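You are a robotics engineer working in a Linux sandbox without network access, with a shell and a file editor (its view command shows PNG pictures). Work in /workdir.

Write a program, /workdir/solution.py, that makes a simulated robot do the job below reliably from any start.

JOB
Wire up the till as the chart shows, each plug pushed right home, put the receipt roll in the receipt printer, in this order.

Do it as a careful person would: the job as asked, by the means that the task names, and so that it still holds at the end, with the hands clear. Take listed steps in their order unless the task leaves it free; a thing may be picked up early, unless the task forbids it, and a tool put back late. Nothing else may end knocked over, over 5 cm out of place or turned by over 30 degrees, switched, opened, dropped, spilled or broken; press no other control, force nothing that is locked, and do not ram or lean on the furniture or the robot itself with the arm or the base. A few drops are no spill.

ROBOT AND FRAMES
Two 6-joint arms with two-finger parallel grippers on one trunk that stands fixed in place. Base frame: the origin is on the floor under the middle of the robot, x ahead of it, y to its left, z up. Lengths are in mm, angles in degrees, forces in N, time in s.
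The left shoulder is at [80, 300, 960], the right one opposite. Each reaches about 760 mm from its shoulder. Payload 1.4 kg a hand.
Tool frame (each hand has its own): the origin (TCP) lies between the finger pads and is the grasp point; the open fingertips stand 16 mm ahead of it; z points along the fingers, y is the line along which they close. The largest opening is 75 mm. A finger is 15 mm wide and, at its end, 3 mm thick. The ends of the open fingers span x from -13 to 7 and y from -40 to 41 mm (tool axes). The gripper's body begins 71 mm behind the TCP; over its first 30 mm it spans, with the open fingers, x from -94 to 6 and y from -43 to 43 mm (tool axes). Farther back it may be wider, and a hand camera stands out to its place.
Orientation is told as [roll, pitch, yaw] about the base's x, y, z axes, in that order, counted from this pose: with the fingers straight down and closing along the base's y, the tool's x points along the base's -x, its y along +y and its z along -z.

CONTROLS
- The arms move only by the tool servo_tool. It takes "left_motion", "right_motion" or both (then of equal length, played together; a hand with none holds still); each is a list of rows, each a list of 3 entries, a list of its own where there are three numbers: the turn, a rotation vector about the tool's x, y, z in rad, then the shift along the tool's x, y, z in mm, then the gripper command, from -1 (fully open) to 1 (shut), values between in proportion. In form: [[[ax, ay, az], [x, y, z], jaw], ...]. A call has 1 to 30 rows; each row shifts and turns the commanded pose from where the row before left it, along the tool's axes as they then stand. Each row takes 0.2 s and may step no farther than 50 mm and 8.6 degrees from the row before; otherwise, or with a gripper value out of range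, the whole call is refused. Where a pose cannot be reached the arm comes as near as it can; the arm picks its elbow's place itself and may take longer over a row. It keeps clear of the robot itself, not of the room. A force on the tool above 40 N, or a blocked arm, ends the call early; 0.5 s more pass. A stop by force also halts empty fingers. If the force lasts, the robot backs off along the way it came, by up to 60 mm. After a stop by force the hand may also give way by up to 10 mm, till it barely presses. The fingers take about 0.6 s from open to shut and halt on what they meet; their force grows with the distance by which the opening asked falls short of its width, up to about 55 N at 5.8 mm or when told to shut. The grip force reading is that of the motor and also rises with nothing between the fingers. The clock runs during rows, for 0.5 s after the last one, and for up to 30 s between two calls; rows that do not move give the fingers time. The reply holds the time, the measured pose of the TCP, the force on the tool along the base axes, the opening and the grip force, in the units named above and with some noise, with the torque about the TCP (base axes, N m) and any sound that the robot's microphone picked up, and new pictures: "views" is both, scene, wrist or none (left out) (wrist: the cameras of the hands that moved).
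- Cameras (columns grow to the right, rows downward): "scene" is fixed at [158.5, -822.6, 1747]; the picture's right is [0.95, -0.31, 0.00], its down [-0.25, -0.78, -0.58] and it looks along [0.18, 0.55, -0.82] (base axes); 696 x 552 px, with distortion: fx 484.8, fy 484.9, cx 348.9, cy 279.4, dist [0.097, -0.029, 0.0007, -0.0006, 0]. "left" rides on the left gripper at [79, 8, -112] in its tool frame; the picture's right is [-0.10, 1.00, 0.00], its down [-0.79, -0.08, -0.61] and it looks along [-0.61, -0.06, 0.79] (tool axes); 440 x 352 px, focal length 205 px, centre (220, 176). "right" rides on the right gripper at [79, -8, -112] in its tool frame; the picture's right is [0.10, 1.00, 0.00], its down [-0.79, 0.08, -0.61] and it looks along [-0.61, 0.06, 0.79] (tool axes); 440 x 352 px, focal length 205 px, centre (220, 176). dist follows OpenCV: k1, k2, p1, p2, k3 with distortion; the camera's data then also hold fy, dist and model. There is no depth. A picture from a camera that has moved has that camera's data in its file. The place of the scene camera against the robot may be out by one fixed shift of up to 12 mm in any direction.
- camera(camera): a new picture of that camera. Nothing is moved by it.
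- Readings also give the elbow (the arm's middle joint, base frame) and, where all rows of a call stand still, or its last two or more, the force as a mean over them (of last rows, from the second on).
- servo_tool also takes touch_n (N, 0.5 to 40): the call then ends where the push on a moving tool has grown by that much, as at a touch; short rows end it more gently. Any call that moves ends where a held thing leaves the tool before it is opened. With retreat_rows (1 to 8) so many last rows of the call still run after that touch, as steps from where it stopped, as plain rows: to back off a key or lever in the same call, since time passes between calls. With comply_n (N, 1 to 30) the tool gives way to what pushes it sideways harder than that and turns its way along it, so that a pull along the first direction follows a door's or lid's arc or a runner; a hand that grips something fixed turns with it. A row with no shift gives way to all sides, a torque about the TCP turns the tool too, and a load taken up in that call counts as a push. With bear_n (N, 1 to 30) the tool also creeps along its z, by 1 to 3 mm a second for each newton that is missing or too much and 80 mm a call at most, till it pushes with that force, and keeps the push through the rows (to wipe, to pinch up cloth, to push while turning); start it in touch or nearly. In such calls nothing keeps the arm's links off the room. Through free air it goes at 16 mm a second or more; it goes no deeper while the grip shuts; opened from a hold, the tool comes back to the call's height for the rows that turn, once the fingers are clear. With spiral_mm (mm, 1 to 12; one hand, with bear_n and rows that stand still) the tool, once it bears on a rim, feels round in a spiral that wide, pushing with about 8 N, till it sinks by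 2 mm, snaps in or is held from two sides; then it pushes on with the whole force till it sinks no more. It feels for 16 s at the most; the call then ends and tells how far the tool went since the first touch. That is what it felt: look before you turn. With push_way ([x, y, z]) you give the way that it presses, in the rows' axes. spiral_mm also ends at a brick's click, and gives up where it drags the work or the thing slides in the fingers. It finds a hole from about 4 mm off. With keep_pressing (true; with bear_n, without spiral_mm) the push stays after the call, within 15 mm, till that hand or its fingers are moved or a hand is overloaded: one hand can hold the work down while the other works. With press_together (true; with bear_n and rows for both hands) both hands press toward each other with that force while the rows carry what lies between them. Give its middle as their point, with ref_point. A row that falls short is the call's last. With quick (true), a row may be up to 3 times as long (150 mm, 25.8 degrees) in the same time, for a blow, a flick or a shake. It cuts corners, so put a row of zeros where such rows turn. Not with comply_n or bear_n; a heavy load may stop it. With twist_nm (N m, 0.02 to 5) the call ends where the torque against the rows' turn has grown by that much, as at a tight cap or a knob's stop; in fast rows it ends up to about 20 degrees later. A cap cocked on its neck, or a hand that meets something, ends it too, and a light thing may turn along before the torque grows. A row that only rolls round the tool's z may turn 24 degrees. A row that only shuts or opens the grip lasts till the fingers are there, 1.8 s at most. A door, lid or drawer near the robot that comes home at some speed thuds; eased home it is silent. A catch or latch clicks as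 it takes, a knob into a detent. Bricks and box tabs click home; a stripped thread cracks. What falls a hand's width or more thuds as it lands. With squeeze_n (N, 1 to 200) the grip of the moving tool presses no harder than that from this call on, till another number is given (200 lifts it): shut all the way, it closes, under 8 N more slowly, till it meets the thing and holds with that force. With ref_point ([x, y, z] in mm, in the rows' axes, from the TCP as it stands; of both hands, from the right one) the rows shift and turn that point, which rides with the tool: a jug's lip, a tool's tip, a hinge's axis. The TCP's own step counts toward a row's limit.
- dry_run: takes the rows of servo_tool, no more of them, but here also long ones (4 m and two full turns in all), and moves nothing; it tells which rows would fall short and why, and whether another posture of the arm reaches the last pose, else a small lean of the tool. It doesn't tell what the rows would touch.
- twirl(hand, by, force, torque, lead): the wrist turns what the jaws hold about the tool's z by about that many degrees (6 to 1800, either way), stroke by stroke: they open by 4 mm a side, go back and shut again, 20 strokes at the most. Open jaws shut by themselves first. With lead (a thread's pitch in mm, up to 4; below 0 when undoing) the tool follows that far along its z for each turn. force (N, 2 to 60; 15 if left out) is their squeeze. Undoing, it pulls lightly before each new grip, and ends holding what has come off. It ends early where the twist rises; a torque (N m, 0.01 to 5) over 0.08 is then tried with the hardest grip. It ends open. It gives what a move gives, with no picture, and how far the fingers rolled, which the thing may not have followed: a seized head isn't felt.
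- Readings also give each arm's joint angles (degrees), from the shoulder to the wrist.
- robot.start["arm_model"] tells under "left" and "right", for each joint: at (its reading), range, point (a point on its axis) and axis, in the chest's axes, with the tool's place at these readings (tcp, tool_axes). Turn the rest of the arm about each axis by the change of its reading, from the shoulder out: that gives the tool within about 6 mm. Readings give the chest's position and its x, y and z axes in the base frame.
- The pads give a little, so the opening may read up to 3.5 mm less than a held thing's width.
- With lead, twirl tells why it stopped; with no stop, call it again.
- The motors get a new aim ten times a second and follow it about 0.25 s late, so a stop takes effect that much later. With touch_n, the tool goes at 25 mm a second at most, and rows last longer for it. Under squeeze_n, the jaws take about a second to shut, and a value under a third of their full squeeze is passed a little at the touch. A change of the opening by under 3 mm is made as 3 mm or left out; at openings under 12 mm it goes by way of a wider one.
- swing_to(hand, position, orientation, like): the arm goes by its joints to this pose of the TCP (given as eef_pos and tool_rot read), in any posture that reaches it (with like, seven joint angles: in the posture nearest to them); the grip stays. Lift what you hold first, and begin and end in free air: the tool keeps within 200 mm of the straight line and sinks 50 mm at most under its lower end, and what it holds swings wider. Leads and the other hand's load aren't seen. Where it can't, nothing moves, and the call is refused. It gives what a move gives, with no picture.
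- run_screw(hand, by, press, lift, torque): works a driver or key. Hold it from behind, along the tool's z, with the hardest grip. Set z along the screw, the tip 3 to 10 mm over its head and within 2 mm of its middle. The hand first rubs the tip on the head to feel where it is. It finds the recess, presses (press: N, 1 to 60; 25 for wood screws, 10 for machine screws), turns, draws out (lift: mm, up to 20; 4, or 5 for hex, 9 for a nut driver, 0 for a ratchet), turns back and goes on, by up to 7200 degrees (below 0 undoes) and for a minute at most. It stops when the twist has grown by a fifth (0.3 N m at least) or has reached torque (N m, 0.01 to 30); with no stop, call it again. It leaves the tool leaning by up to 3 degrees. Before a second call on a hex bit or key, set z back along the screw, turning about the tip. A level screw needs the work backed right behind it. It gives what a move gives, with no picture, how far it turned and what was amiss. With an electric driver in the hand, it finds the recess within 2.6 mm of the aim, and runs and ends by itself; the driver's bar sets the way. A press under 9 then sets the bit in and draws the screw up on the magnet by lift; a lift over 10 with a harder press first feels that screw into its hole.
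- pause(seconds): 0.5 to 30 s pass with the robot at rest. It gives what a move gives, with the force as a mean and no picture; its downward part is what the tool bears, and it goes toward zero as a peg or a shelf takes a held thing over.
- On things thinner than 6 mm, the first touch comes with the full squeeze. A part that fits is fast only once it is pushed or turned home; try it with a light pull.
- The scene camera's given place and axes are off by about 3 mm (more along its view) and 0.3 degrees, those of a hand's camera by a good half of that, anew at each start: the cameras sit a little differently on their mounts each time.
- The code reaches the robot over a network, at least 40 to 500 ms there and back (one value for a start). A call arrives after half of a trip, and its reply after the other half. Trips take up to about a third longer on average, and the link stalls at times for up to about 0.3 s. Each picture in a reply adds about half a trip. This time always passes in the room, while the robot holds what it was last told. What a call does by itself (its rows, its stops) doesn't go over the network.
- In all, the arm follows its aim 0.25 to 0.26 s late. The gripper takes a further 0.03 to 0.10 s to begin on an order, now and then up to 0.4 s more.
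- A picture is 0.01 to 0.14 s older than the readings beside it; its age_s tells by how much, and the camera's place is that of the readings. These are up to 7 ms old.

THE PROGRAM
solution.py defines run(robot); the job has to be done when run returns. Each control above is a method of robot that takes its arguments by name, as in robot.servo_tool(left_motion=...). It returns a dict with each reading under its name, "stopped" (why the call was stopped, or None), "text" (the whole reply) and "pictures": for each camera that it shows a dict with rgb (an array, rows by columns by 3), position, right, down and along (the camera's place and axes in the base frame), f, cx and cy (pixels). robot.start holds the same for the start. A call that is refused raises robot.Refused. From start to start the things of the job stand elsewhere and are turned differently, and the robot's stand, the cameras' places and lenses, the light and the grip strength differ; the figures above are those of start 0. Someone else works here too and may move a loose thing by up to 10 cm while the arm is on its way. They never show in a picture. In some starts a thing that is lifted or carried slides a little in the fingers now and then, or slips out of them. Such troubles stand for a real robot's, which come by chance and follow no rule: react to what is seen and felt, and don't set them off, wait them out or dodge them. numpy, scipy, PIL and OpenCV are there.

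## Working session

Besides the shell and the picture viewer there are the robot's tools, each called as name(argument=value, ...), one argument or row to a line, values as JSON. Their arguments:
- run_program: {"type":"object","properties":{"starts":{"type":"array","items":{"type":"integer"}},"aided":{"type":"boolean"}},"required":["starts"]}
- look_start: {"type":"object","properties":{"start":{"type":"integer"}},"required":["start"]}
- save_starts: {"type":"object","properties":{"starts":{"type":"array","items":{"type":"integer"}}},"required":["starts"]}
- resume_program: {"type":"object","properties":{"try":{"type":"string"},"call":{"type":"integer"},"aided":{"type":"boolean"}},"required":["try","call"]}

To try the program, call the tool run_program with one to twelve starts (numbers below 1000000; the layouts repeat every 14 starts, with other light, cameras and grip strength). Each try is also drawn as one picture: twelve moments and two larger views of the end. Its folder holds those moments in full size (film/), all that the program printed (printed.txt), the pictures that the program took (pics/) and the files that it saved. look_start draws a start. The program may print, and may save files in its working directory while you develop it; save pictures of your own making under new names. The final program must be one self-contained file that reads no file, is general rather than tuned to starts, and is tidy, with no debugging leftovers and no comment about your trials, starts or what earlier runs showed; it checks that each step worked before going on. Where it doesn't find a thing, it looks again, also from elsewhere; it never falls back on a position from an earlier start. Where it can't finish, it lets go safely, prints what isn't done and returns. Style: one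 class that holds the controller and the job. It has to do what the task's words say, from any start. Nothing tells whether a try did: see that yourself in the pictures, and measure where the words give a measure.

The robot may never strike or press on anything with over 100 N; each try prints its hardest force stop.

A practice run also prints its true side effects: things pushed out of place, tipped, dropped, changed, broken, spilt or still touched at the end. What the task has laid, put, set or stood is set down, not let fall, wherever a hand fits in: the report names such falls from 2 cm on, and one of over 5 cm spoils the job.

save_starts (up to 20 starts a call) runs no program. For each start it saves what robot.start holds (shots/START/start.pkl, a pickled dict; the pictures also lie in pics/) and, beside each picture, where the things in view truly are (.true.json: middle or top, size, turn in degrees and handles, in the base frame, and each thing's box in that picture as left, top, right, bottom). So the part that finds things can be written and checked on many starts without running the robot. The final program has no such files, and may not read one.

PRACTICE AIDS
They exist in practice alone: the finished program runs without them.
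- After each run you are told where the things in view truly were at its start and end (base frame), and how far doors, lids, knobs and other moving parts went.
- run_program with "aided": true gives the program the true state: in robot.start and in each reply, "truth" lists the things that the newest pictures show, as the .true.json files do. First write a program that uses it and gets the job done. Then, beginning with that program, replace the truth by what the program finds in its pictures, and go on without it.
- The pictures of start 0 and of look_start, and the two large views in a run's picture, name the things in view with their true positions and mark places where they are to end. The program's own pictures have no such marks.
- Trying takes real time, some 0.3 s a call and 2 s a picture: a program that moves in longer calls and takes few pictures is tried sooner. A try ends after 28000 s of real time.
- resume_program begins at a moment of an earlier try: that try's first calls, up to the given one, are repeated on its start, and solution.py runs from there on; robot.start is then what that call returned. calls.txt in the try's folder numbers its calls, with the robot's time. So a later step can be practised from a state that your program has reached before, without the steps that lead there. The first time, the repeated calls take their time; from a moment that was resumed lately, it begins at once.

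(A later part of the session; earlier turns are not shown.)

```bash
cd /workdir; ls; ls dev; wc -l src/*.py; ls runs 2>/dev/null | tail -20
```

```text
__pycache__
build.sh
dev
pics
runs
shots
solution.py
src
src_v1
start0
D.pkl
avg.py
ba.pkl
ba0.py
ba1.py
base.py
bay.py
bias.py
boxes.py
brief.sh
common.py
dbg.py
dims.py
direct.py
ed.py
exp.py
fake.py
ff.py
fr.py
gaps.py
gm.py
heldfit.py
ins.sh
jump.py
kfit.py
kin.py
lay.py
links.py
main.py
none.py
pecks.py
pickfit.py
plug0.py
plug1.py
rollfit.py
show.py
stiff.py
t1.py
t2.py
t3.py
t4.py
t5.py
tcpx.py
track0.py
walk.py
  255 src/a_model.py
   90 src/b_scene.py
  147 src/c_marks.py
  216 src/d_plugs.py
  362 src/e_core.py
  615 src/f_job.py
 1685 total
011_start3
011_start8
012_start3
012_start8
013_start3
014_start3
014_start7
014_start8
015_start0
015_start1
015_start2
015_start3
015_start4
015_start5
015_start7
016_start0
016_start2
016_start3
016_start4
016_start5
```

```bash
cd /workdir; cat src/f_job.py
```

```text
    # ------------------------------------------------------------ finding the things

    def find_till(self):
        """Place the till roughly from whole pictures, then exactly from its sockets."""
        pictures = self.robot.start["pictures"]
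        for _ in range(3):
            views = [make_view(pictures[name]) for name in ("left", "right", "scene")]
            for view, arm in zip(views, self.arms):
                self.mask_gripper(view, arm)
            for place in rough_places(views)[:2]:
                self.rough = self.till = place
                for arm in self.arms:
                    self.lock_on(arm)
                if self.fixes:
                    return
            pictures = {name: self.robot.camera(camera=name)["pictures"][name] for name in pictures}
        raise Setback("the till was not found")

    def lock_on(self, arm):
        """Look at the sockets from several sides, to learn how this arm truly stands to them."""
        middle = np.clip(0.6 * self.hand(arm)[1, 3] - 20, -200, 60)
        arm.opening, seen = 3, 0
        for x, aside, z, yaw, tilt in ((-130, 0, 175, 0, 30), (-100, -40, 115, -25, 40), (-100, 40, 115, 25, 40),
                                       (-190, 0, 175, 0, 40), (-170, -100, 175, 15, 45), (-230, -60, 150, -10, 50)):
            pose = frame((x, middle + aside, z), hand_axes(yaw, tilt))
            if seen < 3 and (seen or z > 140) and self.reaches(arm, [pose]):
                try:
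                    self.travel(arm, pose, z)
                    seen += self.look(arm).marks > 1
                except Setback:
                    continue
        arm.ready, arm.rest = seen > 1, arm.joints
        if self.fixes:
            self.park(arm)

    def arms_for(self, *points):
        """The arms that can work, each with the cost of using it at these points, the best first."""
        costs = [(sum(abs(carry(self.till, point)[1] - arm.points[0][1]) for point in points) / 60 + 2 * arm.parked, arm)
                 for arm in self.arms if arm.ready]
        return sorted(costs, key=lambda item: item[0])

    def look_at(self, point, yaw=0.0):
        """Look down on a point of the table and note what lies there."""
        for (tilt, ahead), (_, arm) in product(((0, 15), (20, 70), (40, 170)), self.arms_for(point)):
            for way in (yaw, self.bearing(arm, point)):
                place = np.r_[point[:2], 165] - euler(yaw=way)[:, 0] * ahead
                pose = frame(np.minimum(place, [-110, 400, 165]), hand_axes(way, tilt))
                if self.clearances(arm, [pose], 3)[0] > 20 and self.reaches(arm, [pose]):
                    self.turn_to(arm)
                    arm.opening = 3
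                    self.travel(arm, pose)
                    return self.note_table(self.look(arm))

    def note_table(self, view):
        """Bring the list of loose plugs, the roll's place and the map of litter up to date."""
        roll = spot_roll(view)
        if roll and (self.roll is None or roll.share > 0.6):
            self.roll = SimpleNamespace(kind="roll", pose=roll.pose)
        plugged = [plug for plug in self.plugs if plug.socket]
        covered = [carry(plug.pose, parts_of(plug.kind)[0] * [1.5, 1, 1]) for plug in plugged]
        if self.roll:
            covered.append(carry(self.roll.pose, parts_of("roll")[0] * 1.15))
        shown, paints, found = read_table(view, covered)
        loose = [SimpleNamespace(kind=colour, pose=fit.pose, socket=None, share=fit.share, fresh=True)
                 for colour, fit in found]
        for plug in self.plugs:
            around = carry(plug.pose, lattice([-20, 0, 20], [-12, 12], [0])[:, :, 0])
            if not (plug.socket or sample(shown.astype(np.float32), grid_cells(around)).min() > 0.5):
                plug.share *= 0.9
                loose.append(plug)
        self.plugs = plugged
        for plug in sorted(loose, key=lambda plug: -plug.share):
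            alike = [other for other in self.plugs if other.kind == plug.kind]
            if len(alike) < 2 and all(other.socket or distance(other.pose, plug.pose) > 25 for other in alike):
                self.plugs.append(plug)
        for colour, paint in paints.items():
            self.litter[colour][shown] = paint[shown]

    def search(self, found, near=None):
        """Look over the table from one place after another until found() holds."""
        places = [(-130, 280, 0), (-130, -20, 0), (-130, -280, 0), (-130, -500, 0), (-90, 400, -20),
                  (-190, 130, 20), (-70, 130, -20), (-190, -380, -20), (-70, -150, 20), (-60, -570, 25)]
        for x, y, yaw in places if near is None else sorted(places, key=lambda place: abs(place[1] - near[1])):
            if found():
                break
            self.look_at(np.array([x, y, 0.0]), yaw)
        return found()

    def review(self, plug):
        """Look at a plug again that may have moved; True if that was needed."""
        if plug.fresh:
            return False
        plug.fresh = True
        self.look_at(plug.pose[:3, 3])
        return True

    def loose_ends(self, colour):
        return [plug for plug in self.plugs if plug.kind == colour and not plug.socket]

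    def under_loop(self, point):
        """How much a point is under a lead that hangs between two sockets, from 0 to 1."""
        ends = Counter(plug.kind for plug in self.plugs if plug.socket)
        apart = min([box_distance(point, *loop_of(colour)) for colour in ends if ends[colour] == 2], default=np.inf)
        return np.clip(1 - apart / 55, 0, 1)

    # ------------------------------------------------------------ choosing how to take a plug

    def litter_at(self, plug, pose, xs, ys):
        """How much of these points round a plug's pose is covered by other leads."""
        cells = grid_cells(carry(lying(plug.kind, *pose[:2, 3], heading(pose)), lattice(xs, ys, [0])[:, :, 0]))
        return np.max([sample(paint, cells) for colour, paint in self.litter.items() if colour != plug.kind], 0).mean()

    def grips(self, plug, pose, arm, options):
        """Those of the options (cost, grip) that this arm can use on a plug at this pose, the best first."""
        width, boxes, rated = girth(plug.kind, pose)[0], self.obstacles(arm), []
        others = np.array([other.pose[:3, 3] for other in self.plugs if other is not plug] + [BAY])
        for cost, grip in options:
            hand, xs = grip_pose(plug.kind, pose, grip), grip.slide + np.r_[-6:13:3]
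            beside = np.linspace(width / 2 + 2, (width + grip.room) / 2 + 5, 6)
            cost += self.litter_at(plug, pose, xs, np.r_[-beside, beside]) * (30 if grip.lift > 3 else 100)
            cost += self.litter_at(plug, pose, xs, [-4, 0, 4]) * 60
            cost += 12 * (np.linalg.norm(others - (hand @ arm.mount)[:3, 3], axis=1).min() < 45)
            cost += 40 * self.under_loop(pose[:3, 3]) + 10 * self.under_loop((hand @ arm.mount)[:3, 3])
            rated.append((cost + 4 * self.boldness * self.dice.random(), grip, hand))
        for cost, grip, hand in sorted(rated, key=lambda item: item[0]):
            way = [hand, shifted(hand, [0, 0, 30]), self.hover(hand)]
            if self.clearances(arm, way, width + grip.room, boxes=boxes).min() > 4 and self.reaches(arm, way):
                yield cost, grip

    @staticmethod
    def hover(hand):
        """The pose from which the hand comes down to a grip: above and behind it, and off the devices' faces."""
        return shifted(hand, hand[:3, 0] * [27, 27, 0] + [-np.clip(hand[0, 3] + 60, 0, 25), 0, 70])

    def can_seat(self, arm, socket, in_hand):
        """Whether this arm can push a plug home that it holds like this."""
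        colour = SOCKETS[socket][0]
        way = [seated(socket, *depth) @ inverse(in_hand) for depth in ((PLUG[colour][4],), (-10, (0, 25)), (-40,))]
        joints = self.joints_for(arm, way[0])
        if joints is None or not self.reaches(arm, way, joints):
            return False
        pushing = joints + self.give(arm, joints, 24 * AHEAD)
        return (((arm.limits[0] < pushing) & (pushing < arm.limits[1])).all()
                and self.clearances(arm, way, PLUG[colour][1]).min() > 4)

    def plan_grip(self, plug, pose, socket):
        """The best (cost, arm, grip) to take a plug at this pose straight to a socket, or None."""
        if on_side(pose):
            return None
        roll, plans = roll_of(pose) * (abs(roll_of(pose)) > 17), []
        holds = [Grip(tilt, roll, 0, 0, slide, 0) for tilt in (43, 48.5, 35) for slide in (-3, -7, 1)]
        leans = roll + np.array([0, 9, -9] + [-np.copysign(16, roll)] * int(abs(roll) > 20))
        for arm_cost, arm in self.arms_for(pose[:3, 3], SOCKETS[socket][1]):
            if plans and arm_cost > plans[0][0]:
                break
            options = [(abs(hold.tilt - 43) / 2 + abs(hold.slide + 3) / 2 + abs(lean - 0.65 * roll) / 2 + abs(skew) / 4
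                        + abs(22 - abs(lean) / 2 - room) / 5 + 2 * lift + 6 * bool(lean), hold._replace(lean=lean, skew=skew, room=room, lift=lift))
                       for hold in holds if self.can_seat(arm, socket, clamped(grip_pose(plug.kind, pose, hold), pose))
                       for lean, skew, room, lift in product(leans, (0, 12, -12), (22, 12), (0, 4.5))]
            plans += [(arm_cost + cost, arm, grip) for cost, grip in islice(self.grips(plug, pose, arm, options), 1)]
        return min(plans, key=lambda plan: plan[0], default=None)

    def anchor(self, plug):
        """Where a plug's lead is fast, if its other end is in a socket."""
        return next((carry(other.pose, (-27, 0, 0)) for other in self.plugs
                     if other.kind == plug.kind and other.socket and other is not plug), None)

    def free_places(self, plug, near):
        """Poses on the open table, near this one, to which a plug's lead lets it go, the best first.

        A lead that is fast at its other end twists the less, the straighter it runs."""
        rated, anchor = [], self.anchor(plug)
        xs = np.unique(np.clip(near[0, 3] + np.array([-100, -50, -25, 0, 25, 50, 100]), -195, -70))
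        for x, aside, turning in product(xs, np.r_[-210:211:30], np.r_[-120:121:30]):
            place = lying(plug.kind, x, near[1, 3] + aside, heading(near) + turning)
            cost = distance(place, near) / 10 + abs(turning) / 8
            if anchor is not None:
                way = carry(place, (-27, 0, 0)) - anchor
                if np.linalg.norm(way) > LEAD_LENGTH - 25:
                    continue
                cost += (LEAD_LENGTH - way @ place[:3, 0]) / (5 if on_side(plug.pose) else 15)
            cost += 150 * self.litter_at(plug, place, np.r_[-24:31:6], np.r_[-24:25:4])
            cost += 40 * self.under_loop(place[:3, 3])
            rated.append((cost, place))
        return [place for _, place in sorted(rated, key=lambda item: item[0])]

    def landing(self, arm, kind, in_hand, place, roll):
        """The hand's pose that sets a plug down at a place with this roll, or None if the arm cannot do that."""
        hand, width = place @ frame(axes=euler(roll)) @ inverse(in_hand), PLUG[kind][1]
        corners = np.vstack([carry(in_hand, parts_of(kind)[0]), *finger_corners(width)])
        hand = shifted(hand, [0, 0, -carry(hand, corners)[:, 2].min()])
        way = [hand, shifted(hand, [0, 0, 25] - 30 * hand[:3, 2])]
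        if self.clearances(arm, way, width + 4).min() > 2 and self.reaches(arm, way):
            return hand

    def plan_shift(self, plug, socket):
        """How to move a plug to a place from where it can be taken for a socket: (arm, grip, place, roll), or None.

        A plug that lies on its side is set down tipped so far that it falls flat."""
        roll, rolls, tilts = roll_of(plug.pose), [0], (35, 20, 0)
        if on_side(plug.pose):
            roll, rolls, tilts = roll - np.copysign(90, roll), np.copysign([35, 145], roll), (0,)
        options = [(abs(grip.tilt - 20) / 10 + abs(grip.lean * np.cos(np.radians(grip.skew)) - 0.7 * roll) / 3
                    + abs((grip.skew + 90) % 180 - 90) / 5 + (22 - grip.room) / 5 + grip.lift / 2, grip)
                   for grip in map(Grip._make, product(tilts, (0, 10, -10, 18, -18, 26, -26, 34, -34),
                                                       (0, 20, -20, 180, 160, 200), (22, 12), (0,), (0, 4.5)))]
        ways = sorted(((arm_cost + cost, arm, grip) for arm_cost, arm in self.arms_for(plug.pose[:3, 3])
                       for cost, grip in islice(self.grips(plug, plug.pose, arm, options), 12)), key=lambda way: way[0])
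        for place in self.free_places(plug, plug.pose)[:250] if ways else []:
            for roll, (_, arm, grip) in product(rolls, ways):
                if self.landing(arm, plug.kind, clamped(grip_pose(plug.kind, plug.pose, grip), plug.pose), place, roll) is not None:
                    plan = self.plan_grip(plug, place, socket)
                    if plan and (self.boldness or is_plain(plan[2])):
                        return arm, grip, place, roll
                    break

    # ------------------------------------------------------------ taking and laying down

    def close_in(self, arm, plug, grip):
        """Bring the open fingers round a plug on the table, looking as they come nearer."""
        def above(height):
            return shifted(grip_pose(plug.kind, plug.pose, grip), [0, 0, height])

        self.travel(arm, self.hover(above(0)), 130)
        fit = fit_lying(self.look(arm), plug.pose, plug.kind, (0, 30, -30), ((0, 0), (6, 0), (-6, 0), (0, 6), (0, -6)))
        plug.fresh = fit.share > 0.45 and distance(fit.pose, plug.pose) < 15
        if not plug.fresh:
            raise Setback(f"a {plug.kind} plug is not where it was")
        planned, plug.pose = plug.pose, fit.pose
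        if abs(roll_of(fit.pose) - roll_of(planned)) % 165 > 15 or abs(fit.pose[2, 0] - planned[2, 0]) > 0.15:
            raise Setback(f"a {plug.kind} plug lies tipped")
        self.follow(arm, [above(28)], 15)
        self.settle(arm, above(20), DOWN, 3, 2)
        fit = fit_outline(self.look(arm), plug.pose, plug.kind, spread(1.5, 2, 1.5, 0.5, 0.5, 2), (6, 3, 2, 1.5))
        if fit.share < 0.15:
            plug.fresh = False
            raise Setback(f"a {plug.kind} plug is not where it was")
        if fit.share > 0.4:
            plug.pose = fit.pose
        self.settle(arm, above(0), DOWN, 1.8, 3, beyond=0 if grip.lift else 2.5)

    def pick(self, arm, plug, grip, squarely=True):
        """Grip a plug; the fingers' opening tells whether they have it, and by which faces."""
        self.turn_to(arm)
        arm.opening = girth(plug.kind, plug.pose)[0] + grip.room
        self.close_in(arm, plug, grip)
        self.set_jaws(arm, 0, squeeze_n=200)
        width, height = girth(plug.kind, plug.pose)
        if abs(arm.width + 1 - width) > 1:
            plug.fresh = abs(arm.width + 1 - height) < 0.7
            if plug.fresh:
                plug.pose = lying(plug.kind, *plug.pose[:2, 3], heading(plug.pose), roll_of(plug.pose) + 90)
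< truncated lines 253-317 >
...) > 12:
                    return hands

    def lay_out(self, arm, socket):
        """Lift a loose lead clear of the others and lay it so that its far end is easy to take next."""
        plug, goal = arm.held, SOCKETS[socket][1][1]
        far = SimpleNamespace(kind=plug.kind, socket=None, share=0.5, fresh=False)
        second = next(name for name in SOCKETS if name != socket and SOCKETS[name][0] == plug.kind)
        self.plugs = [other for other in self.plugs if other.kind != plug.kind or other is plug]
        rated = []
        for side, x, slack in product((1, -1), (-135, -160, -110, -185), (0, 50, 100)):
            place = lying(plug.kind, x, goal + side * (325 + 0.55 * x - slack), side * 90)
            cost = (abs(x + 135) / 8 + slack / 2 + 150 * self.litter_at(far, place, np.r_[-40:41:8], np.r_[-24:25:4])
                    + 60 * self.under_loop(place[:3, 3]) + 15 * (side * (SOCKETS[second][1][1] - goal) < 0))
            rated.append((cost, place))
        for _, far.pose in sorted(rated, key=lambda item: item[0]):
            way = self.plan_grip(far, far.pose, second) and self.laying_way(arm, socket, far.pose)
            if way:
                self.plugs.append(far)
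                arm.parked = False
                self.follow(arm, way[:3], 25)
                return self.follow(arm, way[3:], 18)

    # ------------------------------------------------------------ plugging in

    def nose(self, arm):
        """Where the tip of the held plug's nose is."""
        length, _, _, _, nose = PLUG[arm.held.kind]
        return carry(self.hand(arm) @ self.in_hand(arm), (length / 2 + nose, 0, 0))

    def seating(self, arm, socket, depth, offset=(0, 0)):
        """The hand's pose with the held plug's nose so deep in a socket."""
        return seated(socket, depth, offset) @ inverse(self.in_hand(arm))

    def plug_in(self, arm, socket):
        """Carry the held plug to a socket, line it up by sight and push it home."""
        plug, binds = arm.held, 0
        self.travel(arm, self.seating(arm, socket, -40, (0, 5)), max(SOCKETS[socket][1][2] + 25, 95), self.slack_pull(arm))
        self.look(arm)
        for offset in ((0, 0.5), (0, 0.5), (1.2, 1.5), (-1.2, -0.5), (-1.2, 1.5), (1.2, -0.5)):
            self.settle(arm, self.seating(arm, socket, -12, (0, -2)), AHEAD, 3, 2)
            self.look(arm)
            self.settle(arm, self.seating(arm, socket, -4, offset), AHEAD, 2, 2)
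            self.look(arm)
            self.settle(arm, self.seating(arm, socket, 0, offset), AHEAD, 1.3, 5, beyond=3.5, force=3)
            touch = self.nose(arm)[0]
            if self.push_home(arm, socket, offset):
                return
            if self.nose(arm)[0] < touch + 1.5:
                ray = plug.gripped[:3, 3] / np.linalg.norm(plug.gripped[:3, 3])
                plug.gripped = shifted(plug.gripped, -0.7 * self.nose(arm)[0] * ray)
            else:
                binds += 1
            plug.sightings = []
            self.draw_back(arm)
            if binds == 2:
                break
        raise Setback(f"a {plug.kind} plug did not go into the {socket} socket")

    def push_home(self, arm, socket, offset=(0, 0)):
        """Push with growing force until the plug snaps in, and let go; False if it stands on the socket's rim."""
        plug, first = arm.held, self.nose(arm)[0]
        for force in PUSHES:
            self.press(arm, self.seating(arm, socket, self.nose(arm)[0] + 2.5, offset), force)
            if self.reply["text"].rfind("snap") > self.reply["text"].rfind("pop"):
                plug.socket, plug.pose = socket, seated(socket, PLUG[plug.kind][4])
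                self.let_go(arm)
                self.in_doubt |= self.inspect(plug, self.look(arm)) > HOME_WITHIN
                return True
            depth, *aside = self.nose(arm) - SOCKETS[socket][1]
            if np.hypot(*aside) > 4.5 or (force[0] > 20 and depth < first + 1.5):
                break
        return False

    def draw_back(self, arm):
        """Pull the held plug off the devices' faces, no harder than needed."""
        for force in (2, 5, 9, 14, 20):
            if self.nose(arm)[0] > -4:
                self.press(arm, shifted(self.hand(arm), -6 * AHEAD), -force * AHEAD)

    def inspect(self, plug, view):
        """How far a plug stands out of its socket in this view; infinite if it is not seen there."""
        home = seated(plug.socket, PLUG[plug.kind][4])
        fit = best_fit(fit_outline(view, shifted(home, -out * AHEAD), plug.kind, spread(2.5, 0.7, 0.5, 1, 1.5, 1.5), (4, 2.5, 1.5))
                       for out in (0, 4, 8))
        return home[0, 3] - fit.pose[0, 3] if fit.share > 0.4 else np.inf

    def stands_out(self, plug):
        """How far a plug stands out of its socket; if it seems to, it is looked at from other sides too."""
        outs = []
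        for (_, arm), yaw in product(self.arms_for(plug.pose[:3, 3]), (0, 25, -25, 45)):
            pose = frame(plug.pose[:3, 3] + euler(yaw=yaw) @ [-60, 0, 0] + [0, 0, 85], hand_axes(yaw, 25))
            if self.clearances(arm, [pose], 50)[0] > 12 and self.reaches(arm, [pose]):
                self.turn_to(arm)
                arm.opening = 50
                self.travel(arm, pose, 160)
                outs.append(self.inspect(plug, self.look(arm)))
                if outs[-1] < HOME_WITHIN or len(outs) == 3:
                    break
        return min(outs, default=0)

    def check_plugs(self):
        """Look at every plug that should be home; push in one that stands out, and forget one that is gone."""
        for plug in sorted((plug for plug in self.plugs if plug.socket), key=lambda plug: -plug.pose[1, 3]):
            out, socket = self.stands_out(plug), plug.socket
            if out == np.inf:
                self.plugs = [other for other in self.plugs if other is not plug]
            elif out > HOME_WITHIN:
                plug.socket, plug.pose = None, shifted(plug.pose, -out * AHEAD)
                plan = self.plan_grip(plug, plug.pose, socket)
                if plan:
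                    self.pick(plan[1], plug, plan[2])
                if not (plan and self.push_home(plan[1], socket)):
                    raise Setback(f"the plug in the {socket} socket is not right home")
        self.in_doubt = False

    # ------------------------------------------------------------ the wiring, step by step

    def open_sockets(self):
        """The sockets that still lack a plug, in the order to serve them."""
        return [socket for socket in ORDER if all(plug.socket != socket for plug in self.plugs)]

    def work_on(self, socket):
        """Take the next step toward having a plug in this socket."""
        colour, place, _ = SOCKETS[socket]
        if not self.search(lambda: self.loose_ends(colour), place):
            raise Setback(f"a {colour} plug was not found")
        plans = [(self.plan_grip(plug, plug.pose, socket), plug) for plug in self.loose_ends(colour)]
        plans.sort(key=lambda item: item[0][0] if item[0] else 50 + 40 * self.under_loop(item[1].pose[:3, 3]))
        plan, plug = plans[0]
        if self.review(plug):
            return
        if not (plan and (is_plain(plan[2]) or self.boldness)) and self.shift([plug for _, plug in plans], socket):
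            self.setbacks[socket] += 0.5
        elif plan:
            _, arm, grip = plan
            self.pick(arm, plug, grip)
            if self.anchor(plug) is None:
                self.lay_out(arm, socket)
            self.plug_in(arm, socket)
        else:
            self.plugs = [plug for plug in self.plugs if plug.socket or plug.kind != colour]
            raise Setback(f"a {colour} plug lies out of reach")

    def attempt(self, name, step, *arguments):
        """Try a step; after each setback, its choices are varied more boldly."""
        self.boldness = min(int(self.setbacks[name]), 3)
        try:
            step(*arguments)
        except (Setback, np.linalg.LinAlgError) as setback:
            self.setbacks[name] += 1
            self.recover(setback)

    def recover(self, setback):
        """After a setback, leave the hands empty and off the table."""
        print(f"Setback: {setback}.")
        for arm in self.arms:
            for _ in range(4):
                with suppress(Setback):
                    self.unload(arm)
                    break

    def unload(self, arm):
        """Set down what is still in a hand."""
        thing = arm.held
        if thing and arm.width < 2.5:
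            thing.pose, arm.held = shifted(thing.pose, (self.hand(arm) - thing.pose)[:3, 3] * [1, 1, 0]), None
            self.roll = None if thing is self.roll else self.roll
        if not arm.held:
            if self.hand(arm)[2, 3] < 60:
                self.let_go(arm)
            return
        thing.width = arm.width
        if thing is self.roll:
            self.set_roll_down(arm, thing.pose)
        else:
            self.draw_back(arm)
            anchored = self.anchor(thing) is not None and thing.pose[2, 3] < 25
            places = self.free_places(thing, thing.pose if anchored else self.hand(arm) @ self.in_hand(arm))
            self.lay_down(arm, places, 90 * (abs(self.in_hand(arm)[1, 1]) < 0.7))

    def wire_up(self):
        """Serve the sockets one by one; the plugs are checked at the end, and when one may have come out."""
        checked = False
        while True:
            sockets = [socket for socket in self.open_sockets() if self.setbacks[socket] < PATIENCE]
            if (self.in_doubt or not (sockets or checked)) and self.setbacks["check"] < PATIENCE:
                self.in_doubt = checked = True
                self.attempt("check", self.check_plugs)
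            elif sockets:
                checked = False
                self.setbacks[sockets[0]] += 0.1
                self.attempt(sockets[0], self.work_on, sockets[0])
            else:
                return

    # ------------------------------------------------------------ the roll

    def roll_landing(self, arm, in_hand, place):
        """The hand's pose that lays the roll at a place, or None if the arm cannot do that."""
        for skew, tilt in product((0, 180), (22, 35, 10, 45, 0)):
            axes = hand_axes(heading(place) + skew, tilt)
            hand = frame(place[:3, 3] - axes @ in_hand[:3, 3], axes)
            if self.reaches(arm, [hand, shifted(hand, [0, 0, 80])]):
                return hand

    def plan_roll_grip(self):
        """The arm and the grip with which to take the roll by its end faces."""
        pose = self.roll.pose
        for (_, arm), skew, tilt in product(self.arms_for(pose[:3, 3], BAY), (0, 180), (22, 35, 10, 0)):
            grip = Grip(tilt, 0, skew, FULL_OPENING - ROLL_WIDTH, 0, 5)
            hand = grip_pose("roll", pose, grip)
            if (self.clearances(arm, [hand], FULL_OPENING, boxes=self.obstacles(arm)[:-1])[0] > 3
                    and self.reaches(arm, [hand, self.hover(hand)])
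                    and self.roll_landing(arm, clamped(hand, pose), frame(BAY)) is not None):
                return arm, grip
        self.roll = None
        raise Setback("the roll lies out of reach")

    def take_roll(self):
        """Grip the roll, after a look that tells whether it is still there; gives the arm that has it."""
        roll, (arm, grip) = self.roll, self.plan_roll_grip()
        self.turn_to(arm)
        arm.opening = FULL_OPENING
        self.travel(arm, self.hover(grip_pose("roll", roll.pose, grip)), 140)
        for height in (35, 0):
            view, self.roll = self.look(arm), None
            fit = fit_outline(view, roll.pose, "roll", spread(5, 5, 2, 0.5, 0.5, 6), (9, 5, 3, 2))
            if fit.share < 0.4 or distance(fit.pose, roll.pose) > 15:
                self.note_table(view)
                raise Setback("the roll is not where it was")
            self.roll, roll.pose = roll, fit.pose
            self.follow(arm, [shifted(grip_pose("roll", roll.pose, grip), [0, 0, height + 10])], 12)
            self.settle(arm, shifted(grip_pose("roll", roll.pose, grip), [0, 0, height]), DOWN, 3, 2)
        self.set_jaws(arm, 0, squeeze_n=25)
        if abs(arm.width - ROLL_WIDTH) > 5:
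            self.roll = None
            raise Setback("the fingers missed the roll")
        self.note_grip(arm, roll)
        return arm

    def set_roll_down(self, arm, place):
        """Carry the held roll over a place, lower it until it lies there, and let go."""
        def landing(height):
            hand = self.roll_landing(arm, self.in_hand(arm), place)
            if hand is None:
                raise Setback("the roll's place is out of reach")
            return shifted(hand, [0, 0, height])

        self.travel(arm, landing(55), 125)
        self.look(arm)
        self.settle(arm, landing(45), DOWN, 3, 3)
        self.look(arm)
        self.follow(arm, [landing(10)], 10)
        self.follow(arm, [landing(-4)], 4)
        self.let_go(arm, 10)

    def check_bay(self):
        """Look whether the roll lies in the printer."""
        for (_, arm), tilt in product(self.arms_for(BAY), (22, 35, 45)):
            pose = frame(BAY + [-15, 0, 75], hand_axes(0, tilt))
            if self.reaches(arm, [pose]):
                self.turn_to(arm)
                arm.opening = FULL_OPENING
                self.travel(arm, pose, 135)
                view = self.look(arm)
                fit = best_fit(fit_outline(view, frame(BAY + [x, 0, 0]), "roll", spread(5, 8, 2, 0.5, 0.5, 8), (9, 5, 3, 2))
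                               for x in (0, -10, 10))
                if fit.share > 0.45 and (abs(fit.pose[:3, 3] - BAY) < [20, 30, 12]).all():
                    self.roll_loaded = True
                    return
        self.roll = None
        raise Setback("the roll is not in the printer")

    def load_roll(self):
        if self.search(lambda: self.roll, BAY):
            self.set_roll_down(self.take_roll(), frame(BAY))
        self.check_bay()

    # ------------------------------------------------------------ the whole job

    def run(self):
        self.attempt("till", self.find_till)
        if any(arm.ready for arm in self.arms):
            self.attempt("search", self.search, lambda: len(self.plugs) == len(SOCKETS))
            self.wire_up()
            while not (self.open_sockets() or self.roll_loaded) and self.setbacks["roll"] < PATIENCE:
                self.attempt("roll", self.load_roll)
            if self.in_doubt:
                self.wire_up()
            for arm in self.arms * 2:
                self.attempt("park", self.park, arm)
        undone = [f"no plug is home in the {socket} socket" for socket in self.open_sockets()]
        undone += [] if self.roll_loaded else ["the roll is not in the printer"]
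        print("Not done: " + "; ".join(undone) + "." if undone else "The till is wired up and the roll is in the printer.")


def run(robot):
    TillJob(robot).run()
```

```bash
cd /workdir; sed -n 250,320p src/f_job.py
```

```text
            plug.fresh = abs(arm.width + 1 - height) < 0.7
            if plug.fresh:
                plug.pose = lying(plug.kind, *plug.pose[:2, 3], heading(plug.pose), roll_of(plug.pose) + 90)
            if squarely or plug.fresh or not min(width, height) - 2 < arm.width < np.hypot(width, height) - 1:
                raise Setback(f"the fingers missed a {plug.kind} plug")
        self.note_grip(arm, plug)

    def note_grip(self, arm, thing):
        thing.gripped = inverse(nudged(arm.mount, self.errors[arm.errors][9:])) @ clamped(self.hand(arm), thing.pose)
        arm.held, thing.in_camera, thing.width, thing.sightings = thing, thing.gripped, arm.width, []
        for plug in self.plugs:
            plug.fresh = False

    def slack_pull(self, arm):
        """The shift toward its other end that keeps the held plug's lead slack as it is lifted."""
        anchor = self.anchor(arm.held)
        way = np.zeros(3) if anchor is None else (anchor - self.hand(arm)[:3, 3]) * [1, 1, 0]
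        return way * max(0, 1 - 0.77 * LEAD_LENGTH / max(np.linalg.norm(way), 1))

    def lay_down(self, arm, places, roll):
        """Set the held plug down at the first of these places that the arm can reach."""
        for place in places:
            hand = self.landing(arm, arm.held.kind, self.in_hand(arm), place, roll)
            if hand is not None:
                self.travel(arm, shifted(hand, [0, 0, 22]), 45, self.slack_pull(arm))
                self.follow(arm, [shifted(hand, DOWN)], 8)
                return self.let_go(arm)
        raise Setback(f"there is no place for a {arm.held.kind} plug")

    def let_go(self, arm, room=14):
        """Open the fingers a little and draw the hand away, backward and, as far as the arm reaches, up."""
        thing, hand = arm.held, self.hand(arm)
        if thing and thing.kind != "roll" and not thing.socket:
            thing.pose = hand @ self.in_hand(arm)
        arm.held = None
        self.set_jaws(arm, min(FULL_OPENING, max(arm.opening, arm.width + room)))
        back = shifted(hand, [0, 0, 8] - 25 * hand[:3, 2])
        for way in [back, shifted(back, [0, 0, 30])], [back], [shifted(hand, [-30, 0, 12])]:
            if self.joints_for(arm, way[-1], arm.joints, 2) is not None:
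                return self.follow(arm, way, 12)

    def shift(self, plugs, socket):
        """Move one of these plugs to where it can be taken better; False if there is no way to."""
        for plug in plugs:
            plan = self.plan_shift(plug, socket)
            if plan and not self.review(plug):
                arm, grip, place, roll = plan
                self.pick(arm, plug, grip, squarely=False)
                self.lay_down(arm, [place], roll)
            if plan:
                return True
        return False

    def laying_way(self, arm, socket, place):
        """The hand's poses that lift the held lead clear and lay it from this place toward a socket, or None."""
        def holding(x, y, z, yaw, pitch):
            return frame((x, y, z), euler(0, pitch, yaw)) @ frame((50, 0, 0)) @ inverse(self.in_hand(arm))

        hand, (x, y), side = self.hand(arm), place[:2, 3], np.sign(heading(place))
        end = SOCKETS[socket][1][1] + side * 25
        for yaw, pitch in product(-side * np.array([45, 20, 0]), (-20, -40)):
            hands = [shifted(hand, [-10, 0, 100]), holding(min(hand[0, 3], -150), min(hand[1, 3], 290), HANGING, 0, pitch),
                     holding(x, y + side * 20, HANGING, yaw, pitch), holding(x, y + 0.27 * (end - y), 250, yaw, pitch),
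                     holding(x, y + 0.65 * (end - y), 165, yaw, pitch / 2), holding(x / 2 - 75, end, 100, yaw, 0)]
            way = [pose for a, b in zip([hand] + hands, hands) for pose in between(a, b, 40, 8)]
            if self.reaches(arm, hands[2:3]) and self.reaches(arm, way, arm.joints):
                clearances = self.clearances(arm, way, arm.width)
                if clearances[:3].min() > -2 and clearances[3:].min() > 12:
                    return hands

    def lay_out(self, arm, socket):
```

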